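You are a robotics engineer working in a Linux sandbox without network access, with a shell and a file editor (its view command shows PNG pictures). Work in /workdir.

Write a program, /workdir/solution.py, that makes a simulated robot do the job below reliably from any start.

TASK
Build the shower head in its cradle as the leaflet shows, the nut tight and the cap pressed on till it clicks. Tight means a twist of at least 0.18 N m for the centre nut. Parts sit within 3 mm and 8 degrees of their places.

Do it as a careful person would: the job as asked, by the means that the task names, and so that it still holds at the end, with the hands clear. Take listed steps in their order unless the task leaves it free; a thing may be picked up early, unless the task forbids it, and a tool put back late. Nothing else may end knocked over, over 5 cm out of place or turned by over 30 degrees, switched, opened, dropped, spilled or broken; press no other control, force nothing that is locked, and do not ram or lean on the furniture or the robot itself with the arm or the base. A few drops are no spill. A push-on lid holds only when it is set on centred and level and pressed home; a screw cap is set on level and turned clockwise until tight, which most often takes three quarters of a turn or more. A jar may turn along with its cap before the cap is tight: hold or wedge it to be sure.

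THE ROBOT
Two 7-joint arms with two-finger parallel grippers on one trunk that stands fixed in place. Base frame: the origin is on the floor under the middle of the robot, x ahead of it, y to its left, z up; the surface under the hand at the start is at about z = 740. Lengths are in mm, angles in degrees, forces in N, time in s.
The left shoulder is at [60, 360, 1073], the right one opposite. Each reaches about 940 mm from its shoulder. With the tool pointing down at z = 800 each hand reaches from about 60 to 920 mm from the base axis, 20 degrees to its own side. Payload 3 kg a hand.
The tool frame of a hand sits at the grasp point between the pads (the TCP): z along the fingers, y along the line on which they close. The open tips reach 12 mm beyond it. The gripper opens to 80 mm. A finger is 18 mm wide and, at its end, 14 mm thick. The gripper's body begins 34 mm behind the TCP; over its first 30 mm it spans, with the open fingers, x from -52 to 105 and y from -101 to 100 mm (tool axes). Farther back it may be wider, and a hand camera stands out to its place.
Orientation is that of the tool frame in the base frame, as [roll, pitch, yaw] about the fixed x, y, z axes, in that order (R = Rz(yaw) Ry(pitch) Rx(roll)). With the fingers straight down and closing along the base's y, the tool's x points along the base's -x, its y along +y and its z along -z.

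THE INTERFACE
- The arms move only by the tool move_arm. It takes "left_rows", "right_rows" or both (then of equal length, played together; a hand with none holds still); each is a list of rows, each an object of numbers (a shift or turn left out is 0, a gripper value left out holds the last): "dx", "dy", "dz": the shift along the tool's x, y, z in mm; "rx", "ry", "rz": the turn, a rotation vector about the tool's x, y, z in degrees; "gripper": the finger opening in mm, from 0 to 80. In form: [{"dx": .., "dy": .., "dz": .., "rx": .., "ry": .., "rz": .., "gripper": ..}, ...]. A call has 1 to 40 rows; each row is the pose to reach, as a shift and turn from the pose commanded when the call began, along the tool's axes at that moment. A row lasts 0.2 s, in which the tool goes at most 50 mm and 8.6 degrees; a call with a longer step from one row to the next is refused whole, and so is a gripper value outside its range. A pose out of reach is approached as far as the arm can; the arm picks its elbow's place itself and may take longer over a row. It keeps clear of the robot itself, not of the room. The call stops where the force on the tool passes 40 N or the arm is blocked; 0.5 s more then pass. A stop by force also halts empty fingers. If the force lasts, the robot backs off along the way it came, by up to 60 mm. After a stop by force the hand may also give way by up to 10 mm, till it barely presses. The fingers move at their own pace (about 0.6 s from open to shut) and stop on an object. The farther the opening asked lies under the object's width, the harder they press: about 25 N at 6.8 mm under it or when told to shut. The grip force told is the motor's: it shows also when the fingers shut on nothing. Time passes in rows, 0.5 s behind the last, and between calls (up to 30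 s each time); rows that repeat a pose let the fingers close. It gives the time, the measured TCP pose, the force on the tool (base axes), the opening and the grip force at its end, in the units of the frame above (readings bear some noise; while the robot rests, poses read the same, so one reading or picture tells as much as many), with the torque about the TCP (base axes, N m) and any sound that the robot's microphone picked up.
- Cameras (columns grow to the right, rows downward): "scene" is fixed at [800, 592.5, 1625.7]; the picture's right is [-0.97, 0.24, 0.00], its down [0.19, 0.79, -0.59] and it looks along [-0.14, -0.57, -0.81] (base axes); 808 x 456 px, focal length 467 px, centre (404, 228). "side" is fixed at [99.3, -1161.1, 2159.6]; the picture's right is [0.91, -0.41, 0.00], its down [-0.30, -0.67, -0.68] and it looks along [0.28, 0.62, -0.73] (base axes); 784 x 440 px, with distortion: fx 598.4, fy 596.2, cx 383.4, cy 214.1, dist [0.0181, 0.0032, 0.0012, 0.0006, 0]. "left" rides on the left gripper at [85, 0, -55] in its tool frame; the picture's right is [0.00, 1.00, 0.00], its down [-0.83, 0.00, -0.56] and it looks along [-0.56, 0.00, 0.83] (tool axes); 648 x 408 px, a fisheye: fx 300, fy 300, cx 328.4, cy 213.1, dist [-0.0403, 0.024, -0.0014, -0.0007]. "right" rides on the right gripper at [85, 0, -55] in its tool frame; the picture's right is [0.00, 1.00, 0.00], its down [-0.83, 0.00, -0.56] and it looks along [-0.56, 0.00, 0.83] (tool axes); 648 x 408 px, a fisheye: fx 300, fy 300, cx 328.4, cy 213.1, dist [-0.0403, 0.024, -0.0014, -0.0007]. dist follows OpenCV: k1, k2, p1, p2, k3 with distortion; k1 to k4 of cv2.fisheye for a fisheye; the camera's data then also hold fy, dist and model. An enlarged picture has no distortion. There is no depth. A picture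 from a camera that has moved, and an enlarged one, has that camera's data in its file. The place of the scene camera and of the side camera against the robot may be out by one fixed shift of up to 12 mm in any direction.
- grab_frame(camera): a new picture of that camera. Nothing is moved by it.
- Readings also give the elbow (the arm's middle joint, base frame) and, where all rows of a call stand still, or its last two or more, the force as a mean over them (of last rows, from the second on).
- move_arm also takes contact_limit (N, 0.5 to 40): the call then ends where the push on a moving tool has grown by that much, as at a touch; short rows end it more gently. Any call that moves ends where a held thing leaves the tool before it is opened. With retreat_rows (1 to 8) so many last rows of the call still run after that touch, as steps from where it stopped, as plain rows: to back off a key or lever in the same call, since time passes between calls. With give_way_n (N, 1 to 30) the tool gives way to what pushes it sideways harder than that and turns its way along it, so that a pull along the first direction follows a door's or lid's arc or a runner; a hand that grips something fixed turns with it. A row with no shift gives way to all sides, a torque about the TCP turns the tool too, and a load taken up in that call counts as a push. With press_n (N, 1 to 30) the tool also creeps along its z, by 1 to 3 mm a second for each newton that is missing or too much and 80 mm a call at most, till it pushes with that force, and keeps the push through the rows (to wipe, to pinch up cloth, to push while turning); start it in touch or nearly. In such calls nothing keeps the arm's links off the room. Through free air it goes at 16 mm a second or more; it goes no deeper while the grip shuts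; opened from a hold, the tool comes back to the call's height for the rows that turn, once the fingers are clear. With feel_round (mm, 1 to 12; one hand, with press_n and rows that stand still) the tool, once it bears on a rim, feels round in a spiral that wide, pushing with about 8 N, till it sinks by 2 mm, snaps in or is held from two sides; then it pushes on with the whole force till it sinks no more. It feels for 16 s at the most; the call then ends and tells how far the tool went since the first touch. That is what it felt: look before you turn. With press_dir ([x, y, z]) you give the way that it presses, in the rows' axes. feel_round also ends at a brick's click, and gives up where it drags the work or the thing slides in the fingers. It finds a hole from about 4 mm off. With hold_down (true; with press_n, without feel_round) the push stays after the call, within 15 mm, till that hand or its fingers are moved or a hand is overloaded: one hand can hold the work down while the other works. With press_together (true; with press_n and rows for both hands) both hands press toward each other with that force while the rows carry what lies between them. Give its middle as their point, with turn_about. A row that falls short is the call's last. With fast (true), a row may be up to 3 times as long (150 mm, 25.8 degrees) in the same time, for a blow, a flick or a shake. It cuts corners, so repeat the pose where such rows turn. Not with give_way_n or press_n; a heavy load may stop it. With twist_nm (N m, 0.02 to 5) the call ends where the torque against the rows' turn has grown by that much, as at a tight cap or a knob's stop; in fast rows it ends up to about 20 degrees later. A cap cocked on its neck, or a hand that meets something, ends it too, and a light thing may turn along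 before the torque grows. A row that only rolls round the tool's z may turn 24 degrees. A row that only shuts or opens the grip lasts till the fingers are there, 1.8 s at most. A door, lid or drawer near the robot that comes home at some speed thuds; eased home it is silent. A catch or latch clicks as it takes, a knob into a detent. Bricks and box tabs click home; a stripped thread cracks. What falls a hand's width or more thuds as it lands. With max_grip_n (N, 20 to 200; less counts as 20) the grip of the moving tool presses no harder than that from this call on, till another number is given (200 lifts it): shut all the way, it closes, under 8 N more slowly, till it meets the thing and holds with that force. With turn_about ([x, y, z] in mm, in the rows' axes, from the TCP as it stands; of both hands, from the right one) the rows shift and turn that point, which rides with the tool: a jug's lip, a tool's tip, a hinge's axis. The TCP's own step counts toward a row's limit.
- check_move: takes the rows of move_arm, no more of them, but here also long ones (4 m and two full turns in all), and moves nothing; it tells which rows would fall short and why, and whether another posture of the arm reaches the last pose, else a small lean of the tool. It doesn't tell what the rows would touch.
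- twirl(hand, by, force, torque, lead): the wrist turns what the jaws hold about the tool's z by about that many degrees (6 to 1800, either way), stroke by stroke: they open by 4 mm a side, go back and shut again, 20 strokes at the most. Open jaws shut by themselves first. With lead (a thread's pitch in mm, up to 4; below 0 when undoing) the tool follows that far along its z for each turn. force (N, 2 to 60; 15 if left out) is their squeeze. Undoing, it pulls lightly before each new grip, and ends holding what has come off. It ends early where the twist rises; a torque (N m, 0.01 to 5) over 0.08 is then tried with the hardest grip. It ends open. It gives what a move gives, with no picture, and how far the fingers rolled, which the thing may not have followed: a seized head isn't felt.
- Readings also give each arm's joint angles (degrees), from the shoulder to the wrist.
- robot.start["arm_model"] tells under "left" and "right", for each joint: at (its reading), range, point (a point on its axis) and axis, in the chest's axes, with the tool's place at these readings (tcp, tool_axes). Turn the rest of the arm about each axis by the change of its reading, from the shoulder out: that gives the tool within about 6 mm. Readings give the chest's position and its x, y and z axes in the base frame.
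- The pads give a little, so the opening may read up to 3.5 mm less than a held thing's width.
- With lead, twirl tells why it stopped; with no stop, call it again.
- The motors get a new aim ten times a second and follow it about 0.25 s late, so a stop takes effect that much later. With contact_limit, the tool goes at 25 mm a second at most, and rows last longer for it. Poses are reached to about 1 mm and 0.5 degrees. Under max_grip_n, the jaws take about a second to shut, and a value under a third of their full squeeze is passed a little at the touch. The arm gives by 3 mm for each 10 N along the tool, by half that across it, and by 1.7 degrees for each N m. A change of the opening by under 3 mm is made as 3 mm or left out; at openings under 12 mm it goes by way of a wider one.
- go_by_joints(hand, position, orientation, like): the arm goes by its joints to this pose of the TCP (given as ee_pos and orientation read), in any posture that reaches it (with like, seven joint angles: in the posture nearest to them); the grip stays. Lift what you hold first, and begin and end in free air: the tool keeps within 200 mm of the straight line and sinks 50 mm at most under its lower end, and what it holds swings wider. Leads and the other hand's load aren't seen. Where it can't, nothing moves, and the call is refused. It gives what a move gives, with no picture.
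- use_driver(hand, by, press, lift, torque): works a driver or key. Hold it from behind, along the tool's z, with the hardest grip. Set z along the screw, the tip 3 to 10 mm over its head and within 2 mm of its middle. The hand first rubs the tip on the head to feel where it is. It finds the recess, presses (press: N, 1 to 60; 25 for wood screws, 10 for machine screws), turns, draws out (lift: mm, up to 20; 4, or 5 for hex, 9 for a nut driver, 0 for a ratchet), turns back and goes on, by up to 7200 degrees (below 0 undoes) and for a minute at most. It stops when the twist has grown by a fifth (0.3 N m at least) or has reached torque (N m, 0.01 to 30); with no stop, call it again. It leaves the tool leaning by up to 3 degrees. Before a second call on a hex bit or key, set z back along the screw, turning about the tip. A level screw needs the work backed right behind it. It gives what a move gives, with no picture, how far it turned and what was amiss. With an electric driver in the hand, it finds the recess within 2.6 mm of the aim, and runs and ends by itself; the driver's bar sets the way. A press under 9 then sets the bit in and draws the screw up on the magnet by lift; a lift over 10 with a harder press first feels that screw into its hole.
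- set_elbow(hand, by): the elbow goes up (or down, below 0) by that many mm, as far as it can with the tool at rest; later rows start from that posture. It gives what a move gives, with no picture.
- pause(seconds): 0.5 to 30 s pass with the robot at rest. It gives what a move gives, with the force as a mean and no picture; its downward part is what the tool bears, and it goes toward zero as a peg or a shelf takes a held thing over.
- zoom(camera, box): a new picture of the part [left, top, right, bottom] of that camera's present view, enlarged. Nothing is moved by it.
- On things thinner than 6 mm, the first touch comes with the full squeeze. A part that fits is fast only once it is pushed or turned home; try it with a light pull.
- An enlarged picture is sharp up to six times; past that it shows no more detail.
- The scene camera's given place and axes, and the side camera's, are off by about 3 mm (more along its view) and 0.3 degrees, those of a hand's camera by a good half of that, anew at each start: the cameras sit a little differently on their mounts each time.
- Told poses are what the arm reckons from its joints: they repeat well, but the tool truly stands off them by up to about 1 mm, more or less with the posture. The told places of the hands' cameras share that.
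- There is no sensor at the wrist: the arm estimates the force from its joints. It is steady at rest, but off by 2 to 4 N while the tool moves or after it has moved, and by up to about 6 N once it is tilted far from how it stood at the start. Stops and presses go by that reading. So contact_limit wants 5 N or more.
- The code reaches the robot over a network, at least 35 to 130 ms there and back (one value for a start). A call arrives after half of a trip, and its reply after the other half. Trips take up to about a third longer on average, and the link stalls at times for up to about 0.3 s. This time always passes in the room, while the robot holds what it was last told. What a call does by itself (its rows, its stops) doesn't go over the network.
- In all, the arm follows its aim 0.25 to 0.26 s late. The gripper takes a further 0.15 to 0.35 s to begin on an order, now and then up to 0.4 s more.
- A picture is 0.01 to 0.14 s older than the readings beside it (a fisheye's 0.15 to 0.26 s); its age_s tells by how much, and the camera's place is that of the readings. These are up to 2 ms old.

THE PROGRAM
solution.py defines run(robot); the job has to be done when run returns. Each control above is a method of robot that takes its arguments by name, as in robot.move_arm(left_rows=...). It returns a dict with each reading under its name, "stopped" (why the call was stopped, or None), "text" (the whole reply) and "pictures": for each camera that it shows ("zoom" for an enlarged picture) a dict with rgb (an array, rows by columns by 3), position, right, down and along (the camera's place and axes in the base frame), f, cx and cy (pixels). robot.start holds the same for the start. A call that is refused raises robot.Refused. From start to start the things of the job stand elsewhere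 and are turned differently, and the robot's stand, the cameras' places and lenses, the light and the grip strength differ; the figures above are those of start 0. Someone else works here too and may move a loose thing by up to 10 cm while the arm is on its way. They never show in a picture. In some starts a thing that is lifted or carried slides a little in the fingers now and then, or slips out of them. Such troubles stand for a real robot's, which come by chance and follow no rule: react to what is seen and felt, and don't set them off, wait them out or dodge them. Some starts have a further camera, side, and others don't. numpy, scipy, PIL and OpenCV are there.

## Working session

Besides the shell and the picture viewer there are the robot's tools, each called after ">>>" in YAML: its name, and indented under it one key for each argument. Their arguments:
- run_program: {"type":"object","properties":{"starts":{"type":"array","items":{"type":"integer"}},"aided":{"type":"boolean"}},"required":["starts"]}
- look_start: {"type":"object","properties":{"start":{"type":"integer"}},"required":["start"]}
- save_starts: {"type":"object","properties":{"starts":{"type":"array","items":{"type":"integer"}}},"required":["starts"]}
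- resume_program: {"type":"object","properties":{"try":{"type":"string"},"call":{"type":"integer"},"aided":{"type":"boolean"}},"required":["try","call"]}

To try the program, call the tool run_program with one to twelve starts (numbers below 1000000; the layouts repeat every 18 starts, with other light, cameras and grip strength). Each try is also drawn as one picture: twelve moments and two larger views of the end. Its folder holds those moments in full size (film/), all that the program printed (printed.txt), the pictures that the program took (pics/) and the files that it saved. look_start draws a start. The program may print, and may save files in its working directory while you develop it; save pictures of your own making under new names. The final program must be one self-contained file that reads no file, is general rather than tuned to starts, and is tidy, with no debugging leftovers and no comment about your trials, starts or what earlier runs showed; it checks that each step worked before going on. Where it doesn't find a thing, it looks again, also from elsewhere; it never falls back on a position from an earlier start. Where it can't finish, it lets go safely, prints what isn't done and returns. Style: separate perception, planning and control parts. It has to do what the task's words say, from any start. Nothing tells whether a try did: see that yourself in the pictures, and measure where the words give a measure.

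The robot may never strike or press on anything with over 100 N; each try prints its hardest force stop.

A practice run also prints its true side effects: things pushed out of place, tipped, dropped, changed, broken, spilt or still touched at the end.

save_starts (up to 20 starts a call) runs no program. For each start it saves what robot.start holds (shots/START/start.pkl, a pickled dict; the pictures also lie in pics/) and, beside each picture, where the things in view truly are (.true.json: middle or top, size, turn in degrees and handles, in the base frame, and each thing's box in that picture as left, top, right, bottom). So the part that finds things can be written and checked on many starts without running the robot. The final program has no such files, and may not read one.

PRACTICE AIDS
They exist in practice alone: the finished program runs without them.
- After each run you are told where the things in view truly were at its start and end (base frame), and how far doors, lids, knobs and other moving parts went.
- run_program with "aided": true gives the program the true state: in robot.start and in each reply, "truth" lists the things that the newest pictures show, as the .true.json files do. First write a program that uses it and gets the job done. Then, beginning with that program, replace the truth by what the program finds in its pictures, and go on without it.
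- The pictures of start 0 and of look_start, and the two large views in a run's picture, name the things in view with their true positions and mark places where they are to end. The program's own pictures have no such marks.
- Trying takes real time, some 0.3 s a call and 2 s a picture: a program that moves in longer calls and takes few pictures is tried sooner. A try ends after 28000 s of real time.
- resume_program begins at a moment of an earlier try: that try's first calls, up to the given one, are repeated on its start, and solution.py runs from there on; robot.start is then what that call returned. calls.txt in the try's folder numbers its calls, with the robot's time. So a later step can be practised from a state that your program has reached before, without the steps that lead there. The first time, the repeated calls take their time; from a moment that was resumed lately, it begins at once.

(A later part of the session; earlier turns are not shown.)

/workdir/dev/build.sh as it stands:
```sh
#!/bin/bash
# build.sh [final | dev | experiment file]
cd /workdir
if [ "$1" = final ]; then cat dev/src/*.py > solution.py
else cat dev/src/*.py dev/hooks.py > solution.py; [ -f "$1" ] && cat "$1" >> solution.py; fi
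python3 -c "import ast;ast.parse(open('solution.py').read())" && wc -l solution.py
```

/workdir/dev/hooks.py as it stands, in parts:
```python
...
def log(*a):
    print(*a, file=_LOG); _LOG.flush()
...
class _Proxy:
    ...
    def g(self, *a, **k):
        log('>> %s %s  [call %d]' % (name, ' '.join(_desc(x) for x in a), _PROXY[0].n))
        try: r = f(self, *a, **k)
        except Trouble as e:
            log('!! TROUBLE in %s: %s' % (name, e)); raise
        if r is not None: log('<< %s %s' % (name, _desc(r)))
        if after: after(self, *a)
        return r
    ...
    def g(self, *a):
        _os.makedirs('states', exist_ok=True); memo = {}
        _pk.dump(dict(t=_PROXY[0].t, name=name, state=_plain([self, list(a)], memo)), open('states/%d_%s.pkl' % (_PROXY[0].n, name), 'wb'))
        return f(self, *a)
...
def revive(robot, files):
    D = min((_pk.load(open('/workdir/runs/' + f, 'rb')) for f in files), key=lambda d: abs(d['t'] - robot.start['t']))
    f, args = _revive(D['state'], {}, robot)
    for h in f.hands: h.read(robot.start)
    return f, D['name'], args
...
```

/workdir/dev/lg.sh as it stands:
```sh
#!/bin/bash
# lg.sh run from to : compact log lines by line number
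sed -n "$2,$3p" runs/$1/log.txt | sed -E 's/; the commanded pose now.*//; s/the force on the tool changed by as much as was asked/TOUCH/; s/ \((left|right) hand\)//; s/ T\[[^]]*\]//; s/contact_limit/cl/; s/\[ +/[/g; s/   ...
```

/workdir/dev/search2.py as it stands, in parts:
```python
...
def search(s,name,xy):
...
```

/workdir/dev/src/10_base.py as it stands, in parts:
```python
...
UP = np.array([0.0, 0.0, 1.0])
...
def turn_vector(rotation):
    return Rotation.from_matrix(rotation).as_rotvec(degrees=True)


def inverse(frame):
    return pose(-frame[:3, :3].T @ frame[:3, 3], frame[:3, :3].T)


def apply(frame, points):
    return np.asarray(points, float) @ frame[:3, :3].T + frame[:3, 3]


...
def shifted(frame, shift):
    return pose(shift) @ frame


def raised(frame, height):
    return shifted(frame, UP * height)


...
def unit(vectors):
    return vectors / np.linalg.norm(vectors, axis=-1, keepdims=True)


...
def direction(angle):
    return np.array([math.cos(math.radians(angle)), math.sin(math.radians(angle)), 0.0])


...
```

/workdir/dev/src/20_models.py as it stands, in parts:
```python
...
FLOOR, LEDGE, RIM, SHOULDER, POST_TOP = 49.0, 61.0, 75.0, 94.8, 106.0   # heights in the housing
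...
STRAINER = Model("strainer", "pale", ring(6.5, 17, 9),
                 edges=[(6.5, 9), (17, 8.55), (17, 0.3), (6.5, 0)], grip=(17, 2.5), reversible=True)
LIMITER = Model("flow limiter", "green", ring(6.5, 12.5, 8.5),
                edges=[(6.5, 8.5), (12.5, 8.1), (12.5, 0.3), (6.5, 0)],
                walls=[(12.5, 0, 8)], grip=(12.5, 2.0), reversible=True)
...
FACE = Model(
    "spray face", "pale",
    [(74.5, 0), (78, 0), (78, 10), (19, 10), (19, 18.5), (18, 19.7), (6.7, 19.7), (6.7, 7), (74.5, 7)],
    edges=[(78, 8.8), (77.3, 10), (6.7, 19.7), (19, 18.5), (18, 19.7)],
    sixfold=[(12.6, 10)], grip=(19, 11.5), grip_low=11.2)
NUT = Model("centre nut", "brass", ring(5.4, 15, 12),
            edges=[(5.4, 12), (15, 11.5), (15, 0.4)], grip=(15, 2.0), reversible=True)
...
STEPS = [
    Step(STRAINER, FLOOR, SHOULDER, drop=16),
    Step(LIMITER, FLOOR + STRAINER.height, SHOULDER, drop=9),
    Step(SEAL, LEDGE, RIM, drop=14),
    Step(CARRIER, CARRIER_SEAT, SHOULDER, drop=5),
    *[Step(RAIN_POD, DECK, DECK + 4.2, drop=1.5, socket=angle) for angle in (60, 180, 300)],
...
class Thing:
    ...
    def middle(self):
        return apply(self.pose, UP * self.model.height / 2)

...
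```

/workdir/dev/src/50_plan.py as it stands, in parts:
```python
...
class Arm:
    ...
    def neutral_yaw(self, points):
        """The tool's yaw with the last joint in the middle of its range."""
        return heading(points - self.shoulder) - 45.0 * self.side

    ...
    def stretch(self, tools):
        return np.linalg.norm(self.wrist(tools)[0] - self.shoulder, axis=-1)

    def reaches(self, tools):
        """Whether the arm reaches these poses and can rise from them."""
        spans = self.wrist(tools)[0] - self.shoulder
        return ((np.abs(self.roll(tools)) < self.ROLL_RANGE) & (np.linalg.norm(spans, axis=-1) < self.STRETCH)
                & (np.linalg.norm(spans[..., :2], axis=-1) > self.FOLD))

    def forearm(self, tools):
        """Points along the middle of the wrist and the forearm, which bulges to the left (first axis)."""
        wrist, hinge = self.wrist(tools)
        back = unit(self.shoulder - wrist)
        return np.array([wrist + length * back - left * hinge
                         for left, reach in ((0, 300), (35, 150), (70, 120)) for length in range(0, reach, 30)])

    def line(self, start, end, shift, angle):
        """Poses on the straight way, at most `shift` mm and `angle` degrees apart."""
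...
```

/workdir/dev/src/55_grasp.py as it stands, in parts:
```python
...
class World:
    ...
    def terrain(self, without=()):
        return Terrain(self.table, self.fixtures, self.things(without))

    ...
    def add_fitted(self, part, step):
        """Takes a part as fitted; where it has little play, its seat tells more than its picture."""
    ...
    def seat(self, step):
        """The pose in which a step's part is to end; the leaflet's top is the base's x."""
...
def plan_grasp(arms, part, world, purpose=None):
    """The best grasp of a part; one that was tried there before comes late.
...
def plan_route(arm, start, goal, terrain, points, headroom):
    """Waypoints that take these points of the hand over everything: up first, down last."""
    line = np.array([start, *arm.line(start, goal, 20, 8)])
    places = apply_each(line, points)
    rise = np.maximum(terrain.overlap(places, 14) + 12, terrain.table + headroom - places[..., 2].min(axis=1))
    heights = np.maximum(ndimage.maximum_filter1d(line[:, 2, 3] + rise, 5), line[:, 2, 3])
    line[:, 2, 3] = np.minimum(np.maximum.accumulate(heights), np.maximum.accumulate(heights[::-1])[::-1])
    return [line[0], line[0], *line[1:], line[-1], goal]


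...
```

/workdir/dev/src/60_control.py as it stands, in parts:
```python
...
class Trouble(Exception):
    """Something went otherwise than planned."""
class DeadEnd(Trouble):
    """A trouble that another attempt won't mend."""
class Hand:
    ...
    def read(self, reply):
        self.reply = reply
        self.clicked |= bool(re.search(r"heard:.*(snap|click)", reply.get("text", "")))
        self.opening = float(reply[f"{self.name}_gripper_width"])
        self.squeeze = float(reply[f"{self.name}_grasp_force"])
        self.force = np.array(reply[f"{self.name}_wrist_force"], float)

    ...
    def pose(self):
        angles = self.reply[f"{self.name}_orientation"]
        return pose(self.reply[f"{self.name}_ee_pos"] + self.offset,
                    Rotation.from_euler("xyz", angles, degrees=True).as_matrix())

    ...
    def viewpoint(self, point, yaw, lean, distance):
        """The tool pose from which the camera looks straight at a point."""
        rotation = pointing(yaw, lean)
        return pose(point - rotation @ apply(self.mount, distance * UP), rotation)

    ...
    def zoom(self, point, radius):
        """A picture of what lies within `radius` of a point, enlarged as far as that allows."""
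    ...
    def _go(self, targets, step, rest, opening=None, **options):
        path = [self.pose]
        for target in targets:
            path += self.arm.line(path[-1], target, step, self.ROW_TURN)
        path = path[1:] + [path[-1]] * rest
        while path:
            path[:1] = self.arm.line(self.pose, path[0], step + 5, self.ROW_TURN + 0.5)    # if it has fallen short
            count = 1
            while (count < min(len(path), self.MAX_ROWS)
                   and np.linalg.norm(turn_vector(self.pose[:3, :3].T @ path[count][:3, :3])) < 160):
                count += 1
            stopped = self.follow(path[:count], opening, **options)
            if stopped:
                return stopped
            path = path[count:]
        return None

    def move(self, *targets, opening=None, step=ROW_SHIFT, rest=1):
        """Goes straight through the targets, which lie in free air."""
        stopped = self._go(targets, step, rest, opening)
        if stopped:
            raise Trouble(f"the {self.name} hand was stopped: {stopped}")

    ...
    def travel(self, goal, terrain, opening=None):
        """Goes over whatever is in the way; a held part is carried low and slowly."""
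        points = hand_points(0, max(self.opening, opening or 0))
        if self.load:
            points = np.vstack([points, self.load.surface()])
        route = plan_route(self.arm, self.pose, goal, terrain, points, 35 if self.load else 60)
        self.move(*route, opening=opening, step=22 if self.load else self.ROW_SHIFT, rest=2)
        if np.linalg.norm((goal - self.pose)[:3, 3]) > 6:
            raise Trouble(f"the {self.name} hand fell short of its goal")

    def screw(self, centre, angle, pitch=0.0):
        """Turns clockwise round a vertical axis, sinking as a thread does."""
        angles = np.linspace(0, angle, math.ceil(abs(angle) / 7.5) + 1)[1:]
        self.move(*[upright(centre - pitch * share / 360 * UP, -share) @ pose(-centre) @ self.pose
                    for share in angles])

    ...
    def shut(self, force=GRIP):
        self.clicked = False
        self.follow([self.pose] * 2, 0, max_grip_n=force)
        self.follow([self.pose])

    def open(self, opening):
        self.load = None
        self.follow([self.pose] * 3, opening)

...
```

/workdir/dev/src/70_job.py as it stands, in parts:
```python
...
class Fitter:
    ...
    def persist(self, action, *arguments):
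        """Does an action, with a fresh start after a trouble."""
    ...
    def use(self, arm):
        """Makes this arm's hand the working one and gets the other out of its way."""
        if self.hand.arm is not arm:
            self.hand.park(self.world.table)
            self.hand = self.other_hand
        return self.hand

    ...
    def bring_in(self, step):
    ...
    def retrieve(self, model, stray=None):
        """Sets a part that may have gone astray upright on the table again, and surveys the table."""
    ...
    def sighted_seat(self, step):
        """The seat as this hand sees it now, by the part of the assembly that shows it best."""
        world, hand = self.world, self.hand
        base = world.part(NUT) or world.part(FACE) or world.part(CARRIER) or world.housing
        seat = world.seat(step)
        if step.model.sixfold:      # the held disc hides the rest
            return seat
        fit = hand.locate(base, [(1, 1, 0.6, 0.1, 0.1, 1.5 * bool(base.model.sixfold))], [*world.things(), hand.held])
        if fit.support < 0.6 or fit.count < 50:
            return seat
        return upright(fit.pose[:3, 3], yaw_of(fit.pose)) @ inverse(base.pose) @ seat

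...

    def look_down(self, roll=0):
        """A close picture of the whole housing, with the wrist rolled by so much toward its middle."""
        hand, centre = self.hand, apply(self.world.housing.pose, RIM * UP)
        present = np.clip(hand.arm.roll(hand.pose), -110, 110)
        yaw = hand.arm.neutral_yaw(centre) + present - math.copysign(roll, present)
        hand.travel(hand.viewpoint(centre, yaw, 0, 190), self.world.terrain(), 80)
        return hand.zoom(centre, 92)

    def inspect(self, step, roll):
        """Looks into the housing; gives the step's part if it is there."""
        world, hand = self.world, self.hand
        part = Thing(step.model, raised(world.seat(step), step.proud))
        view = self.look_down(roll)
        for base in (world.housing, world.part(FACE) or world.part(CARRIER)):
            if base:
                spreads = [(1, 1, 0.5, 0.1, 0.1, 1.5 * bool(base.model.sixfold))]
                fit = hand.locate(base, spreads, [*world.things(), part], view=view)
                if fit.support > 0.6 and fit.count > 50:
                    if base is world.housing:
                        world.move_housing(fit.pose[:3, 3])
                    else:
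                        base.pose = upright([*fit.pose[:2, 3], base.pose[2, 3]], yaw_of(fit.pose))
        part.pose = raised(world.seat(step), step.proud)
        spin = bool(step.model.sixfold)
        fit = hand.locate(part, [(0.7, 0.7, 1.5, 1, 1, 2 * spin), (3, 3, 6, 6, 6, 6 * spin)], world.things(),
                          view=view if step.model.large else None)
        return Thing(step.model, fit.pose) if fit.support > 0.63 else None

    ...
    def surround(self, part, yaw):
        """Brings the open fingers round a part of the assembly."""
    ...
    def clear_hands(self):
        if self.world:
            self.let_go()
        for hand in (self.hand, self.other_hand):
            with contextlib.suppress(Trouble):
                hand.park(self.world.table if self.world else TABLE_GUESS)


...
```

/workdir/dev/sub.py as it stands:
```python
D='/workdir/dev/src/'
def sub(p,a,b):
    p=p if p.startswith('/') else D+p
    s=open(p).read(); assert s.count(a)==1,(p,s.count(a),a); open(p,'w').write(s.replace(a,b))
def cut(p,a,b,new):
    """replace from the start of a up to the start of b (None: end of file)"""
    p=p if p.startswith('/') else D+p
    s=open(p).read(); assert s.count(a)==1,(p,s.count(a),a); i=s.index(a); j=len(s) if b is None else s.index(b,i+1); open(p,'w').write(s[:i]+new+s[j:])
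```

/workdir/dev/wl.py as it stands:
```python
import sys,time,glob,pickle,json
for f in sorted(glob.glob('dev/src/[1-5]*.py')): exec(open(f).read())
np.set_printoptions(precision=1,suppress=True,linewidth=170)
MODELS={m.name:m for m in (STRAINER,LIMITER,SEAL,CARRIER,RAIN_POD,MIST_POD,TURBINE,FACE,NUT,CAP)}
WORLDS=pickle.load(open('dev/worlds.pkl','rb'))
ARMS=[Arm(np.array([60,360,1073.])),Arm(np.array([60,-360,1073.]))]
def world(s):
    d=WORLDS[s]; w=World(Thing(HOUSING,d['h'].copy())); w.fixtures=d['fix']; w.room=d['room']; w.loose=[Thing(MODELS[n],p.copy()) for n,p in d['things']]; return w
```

```bash
cd /workdir && for s in 210 211 213; do echo == $s; grep -n -B4 "TROUBLE.*fell short" runs/030_start$s/log.txt | grep -v "fit[0-9]\|TROUBLE" | cut -c1-420 | head -9; done
```

```text
== 210
646-   loose [('spray fac', 911, -306, 754), ('rain pod', 872, -124, 750), ('mist pod', 480, -64, 750), ('mist pod', 722, -402, 750), ('mist pod', 576, -408, 750), ('turbine', 744, -264, 745), ('centre nu', 838, 428, 746), ('trim cap', 568, 392, 748)]
647->> hunt rain pod [ 872.   -124.    749.97] 14  [call 346]
648-#347 t=670.3 R  n=33 g=80.0  -> [845.1, -157.3, 851.7] [-180.0, 10.0, -129.2] F[0.4, -1.5, 1.6] T[0.25, -0.03, 0.13] w=80.1 gf=0.1 J[4,63,16,56,-10,54,-35] 
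649-#349 t=671.9 R  n=19 g=80.0  -> [844.2, -147.4, 852.9] [-179.9, 2.4, -111.6] F[1.4, -2.9, 1.2] T[0.32, 0.09, -0.02] w=80.1 gf=0.2 J[11,77,13,27,-11,75,-52] right hand out of reach, approached as far as the arm can: row 5 (row 5: the arm is stretched; short by 3.0 mm and 4.0 degrees)
--
702-   loose [('spray fac', 912, -306, 755), ('rain pod', 872, -122, 750), ('mist pod', 722, -402, 750), ('mist pod', 576, -408, 750), ('mist pod', 480, -64, 750), ('turbine', 744, -262, 745), ('centre nu', 836, 428, 746), ('trim cap', 568, 394, 748)]
703->> hunt rain pod [ 872.   -122.    749.97] 14  [call 384]
704-#385 t=743.7 R  n=33 g=80.0  -> [845.8, -155.9, 852.1] [-179.9, 10.1, -129.0] F[1.9, -1.5, 2.1] T[0.08, 0.22, 0.07] w=80.1 gf=0.1 J[0,64,24,56,-19,55,-32] 
705-#387 t=745.4 R  n=19 g=80.0  -> [843.7, -146.8, 852.2] [-179.8, 2.2, -111.4] F[2.3, -1.0, 1.1] T[0.1, 0.16, 0.01] w=80.1 gf=0.1 J[9,79,22,25,-21,77,-50] right hand out of reach, approached as far as the arm can: row 5 (row 5: the arm is stretched; short by 3.0 mm and 4.0 degrees)
== 211
1363->> choose mist pod240  [call 713]
1364-<< choose grasp(mist pod@[816.   -60.   740.49] tilt 0.0 yaw 0.0 R yaw 18 lean 8 open 34 cost 13.1)
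1365->> take grasp(mist pod@[816.   -60.   740.49] tilt 0.0 yaw 0.0 R yaw 18 lean 8 open 34 cost 13.1)   [call 713]
1366-#714 t=1427.9 R  n=23 g=33.6  -> [817.4, -63.3, 865.5] [-179.6, -7.1, -56.1] F[0.2, 1.1, -1.3] T[-0.25, -0.06, -0.1] w=33.6 gf=0.1 J[19,76,14,27,-21,76,-97] right hand out of reach, approached as far as the arm can: row 6 (row 6: the arm is stretched; short by 2.0 mm and 8.0 degrees)
--
1457->> choose mist pod240  [call 763]
1458-<< choose grasp(mist pod@[814.   -62.   740.49] tilt 0.0 yaw 0.0 R yaw 18 lean 8 open 34 cost 13.0)
1459->> take grasp(mist pod@[814.   -62.   740.49] tilt 0.0 yaw 0.0 R yaw 18 lean 8 open 34 cost 13.0)   [call 763]
1460-#764 t=1528.4 R  n=23 g=33.6  -> [815.9, -64.0, 861.4] [179.9, -7.0, -56.2] F[-0.6, 1.3, -1.9] T[-0.09, -0.26, -0.07] w=34.0 gf=0.1 J[16,77,23,28,-30,77,-95] right hand out of reach, approached as far as the arm can: row 6 (row 6: the arm is stretched; short by 2.0 mm and 8.0 degrees)
== 213
2199-#1123 t=2147.2 L  n=3 g=40.0  -> [699.0, -100.2, 855.1] [179.3, 0.1, -28.5] F[0.7, 0.0, -0.6] T[-0.04, -0.02, 0.11] w=40.5 gf=0.1 J[25,64,21,53,-20,66,-166] 
2200-#1124 t=2148.5 L  n=4 g=  -> [699.3, -100.5, 880.1] [179.3, 0.1, -28.5] F[0.7, -0.2, -1.9] T[0.03, 0.09, -0.13] w=40.5 gf=0.0 J[25,62,21,53,-19,68,-166] 
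2201->> inspect centre nut 0  [call 1124]
2202-#1125 t=2150.8 L  n=9 g=80.0  -> [718.0, -104.4, 910.0] [179.8, 0.1, -13.5] F[0.9, 0.1, 0.1] T[-0.09, 0.07, 0.07] w=80.0 gf=0.2 J[32,71,12,29,-12,81,-156] left hand out of reach, approached as far as the arm can: row 5 (row 5: the arm is stretched; short by 7.0 mm and 3.0 degrees)
```

```bash
cd /workdir && dev/lg.sh 030_start211 1355 1375 260; dev/lg.sh 030_start213 2160 2225 260 | grep -v TRUE; grep -c "out of reach" runs/02[0-9]_*/log.txt | grep -v ":0"; grep -h "out of reach" runs/02[3-8]_*/log.txt | cut -c1-330
```

```text
 fit407 #713 mist pod [813.17 -66.04 760.13] tilt 136.0 yaw -142.0 sup 0.23 n 142 (moved [0.18 -0.16 -0.01])
 fit408 #713 mist pod [819.74 -62.68 764.26] tilt 158.7 yaw -107.6 sup 0.35 n 131 (moved [-2.12 1.16 1.76])
 fit409 #713 mist pod [818.35 -65.16 762.92] tilt 146.2 yaw -104.6 sup 0.32 n 117 (moved [-1.39 -2.48 -1.34])
 fit410 #713 mist pod [822.65 -64.41 764.94] tilt 150.4 yaw -107.0 sup 0.55 n 112 (moved [4.31 0.75 2.02])
 fit411 #713 mist pod [821.75 -64.44 764.87] tilt 150.6 yaw -106.8 sup 0.12 n 130 (moved [-0.91 -0.02 -0.07])
 fit412 #713 mist pod [821.64 -64.56 764.86] tilt 150.4 yaw -106.9 sup 0.12 n 122 (moved [-1.02 -0.15 -0.08])
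 fit413 #713 mist pod [822.67 -64.41 764.97] tilt 150.3 yaw -107.0 sup 0.51 n 110 (moved [0.02 0. 0.03])
>> gather [call 713]
>> choose mist pod240 [call 713]
<< choose grasp(mist pod@[816. -60. 740.49] tilt 0.0 yaw 0.0 R yaw 18 lean 8 open 34 cost 13.1)
>> take grasp(mist pod@[816. -60. 740.49] tilt 0.0 yaw 0.0 R yaw 18 lean 8 open 34 cost 13.1) [call 713]
#714 t=1427.9 R n=23 g=33.6 -> [817.4, -63.3, 865.5] [-179.6, -7.1, -56.1] F[0.2, 1.1, -1.3] w=33.6 gf=0.1 J[19,76,14,27,-21,76,-97] right hand out of reach, approached as far as the arm can: row 6 (row 6: the arm is stretched; short by 2.0 mm and 8.0 degrees)
!! TROUBLE in take: the right hand fell short of its goal
>> clear_hands [call 714]
>> let_go [call 714]
#715 t=1429.2 R n=3 g= -> [816.0, -63.3, 899.8] [-179.7, -7.1, -56.0] F[-2.7, 1.4, -3.5] w=33.6 gf=0.0 J[18,71,15,31,-22,78,-96] 
#716 t=1430.3 R n=19 g= -> [814.4, -63.7, 930.8] [-179.8, -7.0, -56.0] F[-0.7, -0.8, -1.6] w=33.6 gf=0.0 J[19,72,14,26,-20,82,-98] right hand out of reach, approached as far as the arm can: row 2 (row 2: the arm is stretched; short by 11.0 mm and 0.0 degrees)
>> inspect mist pod240 0 [call 716]
#717 t=1435.0 R n=16 g=80.0 -> [664.5, 37.5, 915.6] [179.9, -0.1, -42.9] F[-1.3, -0.7, -1.4] w=79.9 gf=0.1 J[18,42,21,82,-16,59,-95] 
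 fit414 #718 housing [650.1 50.15 740.62] tilt 0.1 yaw -0.0 sup 0.91 n 283 (moved [-0.12 0.06 0.13])
 fit415 #718 pod carrier [650.42 49.74 807.4 ] tilt 0.0 yaw -0.1 sup 0.82 n 468 (moved [-0.18 -0.02 0.31])
#1120 t=2137.3 L n=3 g= {'cl': 7.0} -> [700.7, -100.2, 857.4] [179.5, 0.4, -132.8] F[-0.1, -0.4, 1.9] w=28.3 gf=29.0 J[45,64,-18,51,17,67,77] 
<< lower_onto True
#1121 t=2142.1 L n=21 g= -> [700.3, -100.4, 856.9] [179.5, 0.2, 73.5] F[3.7, -0.1, 3.2] w=28.3 gf=28.6 J[33,61,5,54,-5,64,-69] 
#1122 t=2145.6 L n=15 g= -> [699.2, -100.5, 856.4] [179.3, 0.1, -28.5] F[-0.3, 0.3, 2.1] w=28.3 gf=28.8 J[25,64,21,53,-20,66,-166] 
#1123 t=2147.2 L n=3 g=40.0 -> [699.0, -100.2, 855.1] [179.3, 0.1, -28.5] F[0.7, 0.0, -0.6] w=40.5 gf=0.1 J[25,64,21,53,-20,66,-166] 
#1124 t=2148.5 L n=4 g= -> [699.3, -100.5, 880.1] [179.3, 0.1, -28.5] F[0.7, -0.2, -1.9] w=40.5 gf=0.0 J[25,62,21,53,-19,68,-166] 
>> inspect centre nut 0 [call 1124]
#1125 t=2150.8 L n=9 g=80.0 -> [718.0, -104.4, 910.0] [179.8, 0.1, -13.5] F[0.9, 0.1, 0.1] w=80.0 gf=0.2 J[32,71,12,29,-12,81,-156] left hand out of reach, approached as far as the arm can: row 5 (row 5: the arm is stretched; short by 7.0 mm and 3.0 degrees)
!! TROUBLE in inspect: the left hand fell short of its goal
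>> clear_hands [call 1125]
>> let_go [call 1125]
#1126 t=2151.5 L n=1 g= -> [718.1, -104.3, 909.9] [179.9, 0.1, -13.6] F[0.8, -0.1, -0.1] w=80.0 gf=0.0 J[32,71,12,29,-12,81,-156] 
#1127 t=2156.6 L n=22 g= -> [461.6, 298.6, 1003.3] [-179.8, -0.1, 141.6] F[0.3, -0.5, -0.2] w=80.0 gf=0.0 J[24,-20,-16,150,-7,50,-24] 
#1128 t=2158.2 L n=5 g= -> [399.9, 400.4, 1020.2] [-179.9, 0.3, 179.8] F[1.1, -1.0, -0.5] w=80.0 gf=0.0 J[8,-35,-15,159,-10,55,1] 
>> inspect centre nut 0 [call 1128]
#1129 t=2165.8 L n=35 g=80.0 -> [684.7, -81.0, 911.4] [179.7, -0.1, 137.4] F[-0.6, 0.8, -1.5] w=80.0 gf=0.1 J[34,50,3,66,-3,64,-6] 
 fit714 #1130 housing [699.38 -100.43 740.91] tilt 0.0 yaw -0.0 sup 0.90 n 29 (moved [-0.76 -0.38 0.37])
 fit715 #1130 spray face [699.65 -101.46 816.13] tilt 0.1 yaw -1.4 sup 0.79 n 365 (moved [-0.39 -1.85 0.59])
 fit716 #1131 centre nut [699.19 -100.34 843.58] tilt 0.3 yaw -0.6 sup 0.94 n 131 (moved [-0.96 -0.29 -0.96])
<< inspect centre nut@[699.19 -100.34 843.58] tilt 0.3 yaw -0.6
>> is_seated centre nut@[699.19 -100.34 843.58] tilt 0.3 yaw -0.6 centre nut [call 1131]
<< is_seated True
>> run_nut_down [call 1131]
>> surround centre nut@[699.19 -100.34 843.58] tilt 0.3 yaw -0.6 47.2385125949242 [call 1131]
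#1132 t=2171.8 L n=18 g=40.0 -> [700.2, -99.5, 881.6] [179.9, -0.4, -132.6] F[1.5, 0.5, -0.3] w=40.1 gf=0.1 J[41,60,-10,53,10,68,79] 
#1133 t=2174.0 L n=8 g= {'cl': 7.0} -> [698.6, -99.9, 856.3] [-180.0, 0.3, -132.6] F[0.8, -1.4, 0.8] w=40.1 gf=0.0 J[41,62,-10,54,10,65,80] 
>> nut_gap [call 1133]
 fit717 #1134 centre nut [698.59 -100.69 843.6 ] tilt 0.3 yaw -0.6 sup 0.90 n 130 (moved [-0.6 -0.35 0.02])
<< nut_gap 8.257988053972852
runs/020_start1/log.txt:3
runs/020_start12/log.txt:1
runs/020_start15/log.txt:6
runs/021_start13/log.txt:2
runs/021_start15/log.txt:6
runs/021_start16/log.txt:2
runs/021_start17/log.txt:1
runs/021_start7/log.txt:2
runs/022_start15/log.txt:1
runs/027_start109/log.txt:4
runs/029_start215/log.txt:2
#149 t=286.6 L  n=5 g=  -> [353.0, 358.9, 812.4] [179.9, 0.0, 12.0] F[0.5, -0.9, 0.1] T[0.13, 0.04, 0.13] w=16.4 gf=0.0 J[66,-2,-71,174,-18,7,-156] left hand out of reach, approached as far as the arm can: row 3 (row 3: joint 4 at its end (1 is at the shoulder); short by 13.0 mm and 0.0 degrees)
#150 t=287.9 L  n=17 g= {'contact_limit': 7.0} -> [353.2, 358.5, 805.3] [179.8, 0.0, 12.1] F[0.3, -0.3, 0.2] T[-0.13, -0.04, 0.05] w=16.4 gf=0.1 J[117,-3,-124,173,-22,6,-153] left hand out of reach, approached as far as the arm can: row 3 (row 3: the arm would meet the robot's body; short by 4.0 mm and 0.0 degrees)
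#190 t=373.8 L  n=5 g=  -> [352.4, 359.2, 811.9] [179.8, 0.2, 11.9] F[-1.0, -0.3, 0.6] T[0.02, -0.12, 0.06] w=16.9 gf=0.0 J[65,-2,-70,174,-15,7,-158] left hand out of reach, approached as far as the arm can: row 3 (row 3: joint 4 at its end (1 is at the shoulder); short by 13.0 mm and 0.0 degrees)
#191 t=375.1 L  n=17 g= {'contact_limit': 7.0} -> [352.6, 359.1, 804.7] [179.8, 0.2, 11.9] F[0.6, -0.6, 0.5] T[-0.02, 0.04, 0.16] w=16.9 gf=0.0 J[118,-3,-125,173,-22,6,-153] left hand out of reach, approached as far as the arm can: row 3 (row 3: the arm would meet the robot's body; short by 4.0 mm and 0.0 degrees)
```

```bash
cd /workdir && cat > /tmp/st.py <<'E'
exec(open('dev/wl.py').read())
import re
for f in sorted(glob.glob('runs/0[23]*/log.txt')):
    for l in open(f):
        if 'the arm is stretched' in l:
            m=re.search(r' ([LR]) .*-> (\[.*?\]) (\[.*?\])',l); p=pose(eval(m[2]),Rotation.from_euler('xyz',eval(m[3]),degrees=True).as_matrix())
            a=ARMS[m[1]=='R']; J=re.search(r'J\[(.*?)\]',l)
            print(f[5:17],m[1],m[2],m[3],'stretch %.0f'%a.stretch(p),J and J[1])
E
python3 /tmp/st.py | awk '{k=$1 $3} !(s[k]++)' | head -30
```

```text
020_start1/l L [804.1, 106.3, 1040.7] [-179.8, 0.1, -179.9] stretch 719 None
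020_start1/l L [805.1, 106.8, 1040.5] [-179.9, 0.3, 180.0] stretch 719 None
020_start1/l L [804.5, 104.7, 1040.2] [179.8, 0.4, -179.9] stretch 719 None
020_start12/ L [804.0, 107.5, 1040.5] [179.9, 0.0, -179.9] stretch 719 None
020_start15/ L [802.6, 99.1, 1039.6] [-179.8, 0.2, 179.8] stretch 719 None
020_start15/ L [804.5, 105.7, 1039.5] [179.8, 0.3, 180.0] stretch 719 None
021_start13/ L [801.1, 99.2, 1041.2] [-179.7, 0.1, 179.9] stretch 719 None
021_start13/ L [803.6, 104.6, 1040.3] [179.9, 0.3, -179.9] stretch 719 None
021_start15/ L [803.1, 104.5, 1042.0] [-180.0, 0.2, 179.7] stretch 719 None
021_start16/ L [803.2, 104.9, 1039.9] [179.8, 0.2, -179.8] stretch 719 None
021_start16/ L [803.5, 106.8, 1038.9] [179.9, 0.1, -180.0] stretch 718 None
021_start17/ L [804.9, 107.4, 1041.0] [-180.0, 0.2, -179.9] stretch 719 None
021_start7/l L [804.5, 106.8, 1040.4] [179.8, 0.3, 180.0] stretch 719 None
021_start7/l L [804.4, 105.7, 1041.3] [-179.9, 0.2, 179.9] stretch 719 None
022_start15/ L [803.9, 107.4, 1040.5] [179.8, 0.1, -179.9] stretch 719 27,64,-31,25,28,94,14
029_start215 L [772.6, 26.3, 843.1] [179.7, -11.8, 91.5] stretch 718 19,80,37,26,-47,86,-53
029_start215 L [758.2, 13.1, 842.2] [-179.7, -16.9, -141.0] stretch 719 24,78,-5,25,20,86,59
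030_start210 R [844.2, -147.4, 852.9] [-179.9, 2.4, -111.6] stretch 719 11,77,13,27,-11,75,-52
030_start210 R [843.7, -146.8, 852.2] [-179.8, 2.2, -111.4] stretch 719 9,79,22,25,-21,77,-50
030_start210 R [845.8, -147.7, 849.9] [179.9, 3.3, -113.7] stretch 719 9,80,24,24,-22,76,-48
030_start210 R [844.4, -146.7, 852.4] [-179.6, 2.4, -111.4] stretch 719 9,80,24,23,-22,77,-50
030_start210 R [842.0, -147.4, 928.1] [-179.7, 2.4, -111.4] stretch 719 9,73,23,25,-20,83,-50
030_start210 R [843.4, -147.3, 850.2] [-179.7, 2.0, -111.3] stretch 719 9,77,22,28,-20,75,-50
030_start210 R [842.1, -147.7, 929.5] [-179.5, 2.1, -111.4] stretch 719 11,70,13,28,-11,81,-52
030_start210 R [842.9, -143.9, 852.1] [180.0, 2.3, -111.3] stretch 719 11,77,14,28,-13,75,-51
030_start210 R [840.5, -144.4, 928.2] [179.9, 2.3, -111.3] stretch 720 11,71,14,27,-12,82,-51
030_start210 R [844.5, -147.9, 850.0] [-179.9, 2.5, -111.5] stretch 719 10,76,14,29,-12,74,-52
030_start211 R [817.4, -63.3, 865.5] [-179.6, -7.1, -56.1] stretch 719 19,76,14,27,-21,76,-97
030_start211 R [814.4, -63.7, 930.8] [-179.8, -7.0, -56.0] stretch 719 19,72,14,26,-20,82,-98
030_start211 R [815.9, -64.0, 861.4] [179.9, -7.0, -56.2] stretch 719 16,77,23,28,-30,77,-95
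```

```bash
cd /workdir && PYTHONPATH=dev python3 - <<'E'
from sub import *
sub('50_plan.py','''    def forearm(self, tools):''','''    def drawn_in(self, tools):
        """These poses, each moved toward the shoulder as far as it lies out of reach."""
        excess = np.maximum(self.stretch(tools) - self.STRETCH + 5, 0)
        inward = unit((self.shoulder - tools[:, :3, 3]) * [1, 1, 0])
        return np.array([shifted(tool, shift) for tool, shift in zip(tools, excess[:, None] * inward)])

    def forearm(self, tools):''')
sub('55_grasp.py','''    line = np.array([start, *arm.line(start, goal, 20, 8)])
''','''    line = np.array([start, *arm.line(start, goal, 20, 8)])
    line[1:-1] = arm.drawn_in(line)[1:-1]
''')
sub('60_control.py','''            if stopped:
                return stopped
            path = path[count:]
''','''            if stopped:
                return stopped
            miss = inverse(self.pose) @ path[count - 1]
            if np.linalg.norm(miss[:3, 3]) > 7 or np.linalg.norm(turn_vector(miss[:3, :3])) > 6:
                return "it fell short of its goal"
            path = path[count:]
''')
sub('60_control.py','''        if np.linalg.norm((goal - self.pose)[:3, 3]) > 6:
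            raise Trouble(f"the {self.name} hand fell short of its goal")
''','')
cut('70_job.py','    def look_down(self, roll=0):','    def inspect(self','''    def look_down(self, roll=0):
        """A close picture of the whole housing, with the wrist rolled by about so much toward its middle."""
        centre = apply(self.world.housing.pose, RIM * UP)
        present = self.hand.arm.roll(self.hand.pose)
        rolls = sorted(range(-110, 111, 10), key=lambda other: abs(other - present + math.copysign(roll, present)))
        for hand, roll in itertools.product((self.hand, self.other_hand), rolls):
            tool = hand.viewpoint(centre, hand.arm.neutral_yaw(centre) + roll, 0, 190)
            if hand.arm.reaches(tool):
                self.use(hand.arm).travel(tool, self.world.terrain(), 80)
                return hand.zoom(centre, 92)
        raise DeadEnd("the housing stands out of reach")

''')
sub('70_job.py','''        world, hand = self.world, self.hand
        part = Thing(step.model, raised(world.seat(step), step.proud))
        view = self.look_down(roll)
''','''        view = self.look_down(roll)
        world, hand = self.world, self.hand
        part = Thing(step.model, raised(world.seat(step), step.proud))
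''')
sub('70_job.py','''        world, hand = self.world, self.hand
        face = world.part(FACE)
        for _ in range(4):
            view = self.look_down()
''','''        world, face = self.world, self.world.part(FACE)
        for _ in range(5):
            view = self.look_down()
            hand = self.hand
''')
E
cat > /tmp/t2.py <<'E'
exec(open('dev/wl.py').read())
for K,m,r in ((0,STRAINER,48.9),(1,LIMITER,53.4),(1,LIMITER,52.5)):
  for s in (3,7):
    w=world(s); w.loose=[]
    for st in STEPS[:K]: w.add_fitted(Thing(st.model,w.seat(st)),st)
    out=[]
    for a in range(10,360,60):
        p=Thing(m,shifted(w.housing.pose,r*direction(a)+FLOOR*UP)); w.loose=[p]; g=plan_grasp(ARMS,p,w)
        out.append(g and (round(float(g.clearance)),round(g.cost)))
    print(m.name,r,out,flush=True)
E
python3 /tmp/t2.py; n=$(grep -n "^DROP mist" runs/030_start210/log.txt | cut -d: -f1); dev/lg.sh 030_start210 $n $((n+22)) | grep -v "^#"
```

```text
strainer 48.9 [(3, 28), (3, 28), (3, 28), (3, 28), (3, 27), (3, 28)]
strainer 48.9 [(3, 28), (3, 28), (3, 28), (3, 28), (3, 27), (3, 28)]
flow limiter 53.4 [(2, 33), (2, 33), None, (2, 33), (2, 33), None]
flow limiter 53.4 [(2, 33), (2, 33), None, (2, 33), (2, 33), None]
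flow limiter 52.5 [(3, 28), (2, 33), (2, 33), (3, 28), (2, 32), (2, 33)]
flow limiter 52.5 [(3, 28), (2, 33), (2, 33), (3, 28), (2, 32), (2, 33)]
DROP mist pod d=88 [674.16 -45.08 833.16]
 TRUE #673 mist pod [517.0, -29.0, 754.0] yaw 6.0 tilt 90
!! TROUBLE in insert: TEST DROP mist pod
>> clear_hands [call 673]
>> let_go [call 673]
 TRUE #674 mist pod [316.0, -51.0, 754.0] yaw -173.0 tilt 90
 TRUE #675 mist pod [193.0, -558.0, 10.0] yaw 65.0 tilt 0
>> inspect mist pod240 0 [call 675]
 fit310 #677 housing [750.28 -0.32 739.85] tilt 0.0 yaw -0.0 sup 0.90 n 281 (moved [0.17 0.15 -0.13])
 fit311 #677 pod carrier [750.61 -0.97 807.01] tilt 0.0 yaw -0.6 sup 0.88 n 475 (moved [0.06 -0.21 0.44])
 fit312 #678 mist pod [725.11 -41.23 810.55] tilt 1.2 yaw -0.6 sup 0.49 n 190 (moved [-2.09 -0.66 0.18])
 fit313 #678 mist pod [724.92 -41.32 811.97] tilt 2.2 yaw -0.6 sup 0.49 n 190 (moved [-2.29 -0.74 1.59])
>> inspect mist pod240 45 [call 678]
 fit314 #680 housing [749.63 -0.56 739.85] tilt 0.0 yaw -0.0 sup 0.88 n 281 (moved [-0.65 -0.24 -0.13])
 fit315 #680 pod carrier [749.85 -0.92 806.71] tilt 0.0 yaw -0.7 sup 0.85 n 478 (moved [-0.11 0.29 0.14])
 fit316 #681 mist pod [726.49 -42.96 811.2 ] tilt 0.7 yaw -0.7 sup 0.52 n 189 (moved [0.09 -2.47 0.82])
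 fit317 #681 mist pod [728.16 -41.83 815.03] tilt 19.3 yaw -0.7 sup 0.67 n 141 (moved [1.76 -1.34 4.66])
<< inspect mist pod@[728.16 -41.83 815.03] tilt 19.3 yaw -0.7
```

```bash
cd /workdir && grep -n "drawn_in\|fell short\|def look_down\|6\.5, 0, 0" dev/src/*.py && dev/build.sh dev && ls runs/030_start21*/states | head -80
```

```text
dev/src/50_plan.py:50:    def drawn_in(self, tools):
dev/src/55_grasp.py:255:        offsets += [(6.5, 0, 0), (-6.5, 0, 0)]
dev/src/55_grasp.py:482:    line[1:-1] = arm.drawn_in(line)[1:-1]
dev/src/60_control.py:132:                return "it fell short of its goal"
dev/src/70_job.py:375:    def look_down(self, roll=0):
2296 solution.py
runs/030_start210/states:
130_bring_in.pkl
152_bring_in.pkl
168_retrieve.pkl
242_bring_in.pkl
263_bring_in.pkl
283_bring_in.pkl
297_bring_in.pkl
313_retrieve.pkl
626_bring_in.pkl
62_bring_in.pkl
645_bring_in.pkl
664_bring_in.pkl
681_retrieve.pkl

runs/030_start211/states:
131_bring_in.pkl
151_bring_in.pkl
166_retrieve.pkl
253_bring_in.pkl
268_retrieve.pkl
338_bring_in.pkl
359_bring_in.pkl
381_bring_in.pkl
398_retrieve.pkl
502_retrieve.pkl
613_bring_in.pkl
62_bring_in.pkl
633_bring_in.pkl
656_bring_in.pkl
673_retrieve.pkl
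722_retrieve.pkl
772_retrieve.pkl
821_retrieve.pkl
871_retrieve.pkl
920_retrieve.pkl

runs/030_start212/states:
101_retrieve.pkl
62_bring_in.pkl
83_bring_in.pkl

runs/030_start213/states:
1060_bring_in.pkl
1131_run_nut_down.pkl
1190_tighten_nut.pkl
1260_turn_back.pkl
1262_bring_in.pkl
1281_press_cap.pkl
262_retrieve.pkl
343_bring_in.pkl
363_bring_in.pkl
384_bring_in.pkl
402_bring_in.pkl
423_bring_in.pkl
442_bring_in.pkl
462_bring_in.pkl
479_retrieve.pkl
58_bring_in.pkl
679_bring_in.pkl
698_bring_in.pkl
715_retrieve.pkl
74_retrieve.pkl
881_bring_in.pkl
899_retrieve.pkl
976_bring_in.pkl
991_retrieve.pkl

runs/030_start215/states:
1061_press_cap.pkl
171_bring_in.pkl
208_bring_in.pkl
227_bring_in.pkl
246_bring_in.pkl
264_retrieve.pkl
339_bring_in.pkl
358_bring_in.pkl
375_retrieve.pkl
538_bring_in.pkl
555_retrieve.pkl
```

```bash
cd /workdir && sed -i 's/offsets += \[(6.5, 0, 0), (-6.5, 0, 0)\]/offsets += [(7, 0, 0), (-7, 0, 0)]      # off the middle, away from the housing'"'"'s wall/' dev/src/55_grasp.py && python3 /tmp/t2.py && cat > dev/e10.py <<'E'
FILES = ['030_start212/states/101_retrieve.pkl', '030_start211/states/673_retrieve.pkl', '030_start210/states/313_retrieve.pkl',
         '030_start213/states/1190_tighten_nut.pkl']
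def experiment(robot):
    f, name, args = revive(robot, FILES)
    if name == 'retrieve':
        f.retrieve(*args); f.bring_in(STEPS[f.steps_done])
    elif name == 'tighten_nut':
        f.persist(f.tighten_nut)
        nut = f.world.part(NUT); h = f.hand
        f.surround(nut, h.arm.neutral_yaw(nut.middle)); h.shut(90); h.screw(nut.middle, 24); h.open(40); h.move(raised(h.pose, 25), step=8)
        f.persist(f.turn_back)
    f.clear_hands()
E
dev/build.sh dev/e10.py; for p in "212 101" "211 673" "210 313" "213 1190"; do set -- $p; awk -v n=$2 '/^#[0-9]+ t=/{k=substr($1,2)+0; if(k<=n) l=$1" "$2} END{print l}' runs/030_start$1/log.txt; done
```

```text
strainer 48.9 [(3, 29), (3, 28), (3, 28), (3, 28), (3, 28), (3, 28)]
strainer 48.9 [(3, 29), (3, 28), (3, 28), (3, 28), (3, 28), (3, 28)]
flow limiter 53.4 [(2, 34), (2, 33), (2, 33), (2, 33), (2, 33), (2, 33)]
flow limiter 53.4 [(2, 34), (2, 33), (2, 33), (2, 33), (2, 33), (2, 33)]
flow limiter 52.5 [(3, 29), (3, 28), (3, 28), (3, 28), (3, 28), (3, 28)]
flow limiter 52.5 [(3, 29), (3, 28), (3, 28), (3, 28), (3, 28), (3, 28)]
2308 solution.py
#99 t=172.6
#671 t=1342.9
#311 t=606.9
#1189 t=2318.6
```

>>> resume_program:
  try: "030_start212"
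  call: 99
  aided: true

```text
start 212: the program ran to its end; ended at 319 s after 79 calls; force stops 0; side effects: none; picture: runs/031_start212/film.png
truly, at the start (base frame, mm): white strainer middle [474.0, 78.0, 744.0], turned 1.0 degrees; flow limiter middle [411.0, 39.0, 744.0], turned -79.0 degrees; rubber seal middle [585.0, 295.0, 753.0], turned -90.0 degrees; pod carrier middle [765.0, 295.0, 757.0], turned -90.0 degrees; rain pod middle [648.0, -20.0, 750.0], turned 115.0 degrees; mist pod middle [565.0, -62.0, 750.0], turned 112.0 degrees; rain pod middle [586.0, -138.0, 750.0], turned 117.0 degrees; mist pod middle [579.0, -199.0, 750.0], turned -111.0 degrees; rain pod middle [653.0, -275.0, 750.0], turned 96.0 degrees; mist pod middle [477.0, -224.0, 750.0], turned -57.0 degrees; pulse turbine middle [658.0, -127.0, 745.0], turned 37.0 degrees; spray face middle [796.0, -156.0, 755.0], turned 95.0 degrees; centre nut middle [704.0, 425.0, 746.0], turned -167.0 degrees; trim cap middle [813.0, 461.0, 748.0], turned -125.0 degrees; shower housing middle [650.0, 100.0, 796.0], turned -90.0 degrees
truly, at the end (base frame, mm): white strainer middle [650.0, 100.0, 793.0], turned -25.0 degrees; flow limiter middle [650.0, 100.0, 802.0], turned 36.0 degrees; rubber seal middle [585.0, 295.0, 753.0], turned -90.0 degrees; pod carrier middle [765.0, 295.0, 757.0], turned -90.0 degrees; rain pod middle [648.0, -20.0, 750.0], turned 115.0 degrees; mist pod middle [565.0, -62.0, 750.0], turned 112.0 degrees; rain pod middle [586.0, -138.0, 750.0], turned 117.0 degrees; mist pod middle [579.0, -199.0, 750.0], turned -111.0 degrees; rain pod middle [653.0, -275.0, 750.0], turned 96.0 degrees; mist pod middle [477.0, -224.0, 750.0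], turned -57.0 degrees; pulse turbine middle [658.0, -127.0, 745.0], turned 37.0 degrees; spray face middle [796.0, -156.0, 755.0], turned 95.0 degrees; centre nut middle [704.0, 425.0, 746.0], turned -167.0 degrees; trim cap middle [813.0, 461.0, 748.0], turned -125.0 degrees
```

>>> resume_program:
  try: "030_start211"
  call: 671
  aided: true

```text
start 211: the program ran to its end; ended at 1461 s after 61 calls; force stops 0; side effects: none; picture: runs/032_start211/film.png
truly, at the start (base frame, mm): white strainer middle [782.0, 20.0, 744.0], turned -132.0 degrees; flow limiter middle [497.0, 93.0, 744.0], turned -111.0 degrees; rubber seal middle [585.0, 245.0, 753.0], turned -90.0 degrees; pod carrier middle [765.0, 245.0, 757.0], turned -90.0 degrees; rain pod middle [517.0, -18.0, 750.0], turned -93.0 degrees; mist pod middle [821.0, -63.0, 750.0], turned 99.0 degrees; rain pod middle [643.0, -162.0, 750.0], turned -35.0 degrees; mist pod middle [802.0, 97.0, 750.0], turned 95.0 degrees; rain pod middle [588.0, -217.0, 750.0], turned 161.0 degrees; mist pod middle [387.0, -6.0, 750.0], turned 118.0 degrees; pulse turbine middle [505.0, -252.0, 745.0], turned 41.0 degrees; spray face middle [858.0, -305.0, 750.0], turned 91.0 degrees; centre nut middle [531.0, 406.0, 746.0], turned -20.0 degrees; trim cap middle [650.0, 376.0, 748.0], turned 46.0 degrees; shower housing middle [650.0, 50.0, 796.0], turned -90.0 degrees
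truly, at the end (base frame, mm): white strainer middle [650.0, 50.0, 793.0], turned -162.0 degrees; flow limiter middle [650.0, 50.0, 802.0], turned -129.0 degrees; rubber seal middle [650.0, 51.0, 804.0], turned 11.0 degrees; pod carrier middle [651.0, 50.0, 814.0], turned -30.0 degrees; rain pod middle [673.0, 10.0, 821.0], turned 96.0 degrees; mist pod middle [628.0, 9.0, 821.0], turned 150.0 degrees; rain pod middle [605.0, 49.0, 821.0], turned -17.0 degrees; mist pod middle [628.0, 89.0, 821.0], turned 56.0 degrees; rain pod middle [674.0, 89.0, 821.0], turned -179.0 degrees; mist pod middle [696.0, 49.0, 821.0], turned 106.0 degrees; pulse turbine middle [505.0, -252.0, 745.0], turned 41.0 degrees; spray face middle [858.0, -305.0, 750.0], turned 91.0 degrees; centre nut middle [531.0, 406.0, 746.0], turned -20.0 degrees; trim cap middle [650.0, 376.0, 748.0], turned 46.0 degrees
```

>>> resume_program:
  try: "030_start213"
  call: 1189
  aided: true

```text
start 213: the program ran to its end; ended at 2567 s after 150 calls; force stops 0; side effects: none; picture: runs/033_start213/film.png
truly, at the start (base frame, mm): white strainer middle [844.0, -406.0, 744.0], turned -15.0 degrees; flow limiter middle [491.0, -6.0, 744.0], turned 3.0 degrees; rubber seal middle [635.0, 95.0, 753.0], turned -90.0 degrees; pod carrier middle [536.0, 328.0, 747.0], turned -115.0 degrees; rain pod middle [564.0, -138.0, 750.0], turned -162.0 degrees; mist pod middle [824.0, -127.0, 750.0], turned -37.0 degrees; rain pod middle [556.0, -397.0, 750.0], turned -103.0 degrees; mist pod middle [444.0, -260.0, 750.0], turned -36.0 degrees; rain pod middle [674.0, -261.0, 750.0], turned -120.0 degrees; mist pod middle [647.0, -375.0, 750.0], turned 62.0 degrees; pulse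 turbine middle [699.0, -448.0, 745.0], turned 3.0 degrees; spray face middle [845.0, -486.0, 754.0], turned 124.0 degrees; centre nut middle [820.0, -38.0, 746.0], turned 30.0 degrees; trim cap middle [818.0, 280.0, 748.0], turned 164.0 degrees; shower housing middle [700.0, -100.0, 796.0], turned -90.0 degrees
truly, at the end (base frame, mm): white strainer middle [699.0, -101.0, 793.0], turned -30.0 degrees; flow limiter middle [699.0, -101.0, 802.0], turned -11.0 degrees; rubber seal middle [699.0, -101.0, 804.0], turned 14.0 degrees; pod carrier middle [699.0, -101.0, 814.0], turned -152.0 degrees; rain pod middle [720.0, -143.0, 821.0], turned -148.0 degrees; mist pod middle [674.0, -141.0, 821.0], turned 172.0 degrees; rain pod middle [724.0, -63.0, 821.0], turned -77.0 degrees; mist pod middle [745.0, -104.0, 821.0], turned -31.0 degrees; rain pod middle [653.0, -99.0, 821.0], turned -106.0 degrees; mist pod middle [678.0, -61.0, 821.0], turned -56.0 degrees; pulse turbine middle [699.0, -102.0, 816.0], turned 22.0 degrees; spray face middle [699.0, -101.0, 825.0], turned 147.0 degrees; centre nut middle [699.0, -101.0, 841.0], turned -100.0 degrees; trim cap middle [818.0, 280.0, 748.0], turned 164.0 degrees
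Trying again: the right hand was stopped: it fell short of its goal.
```

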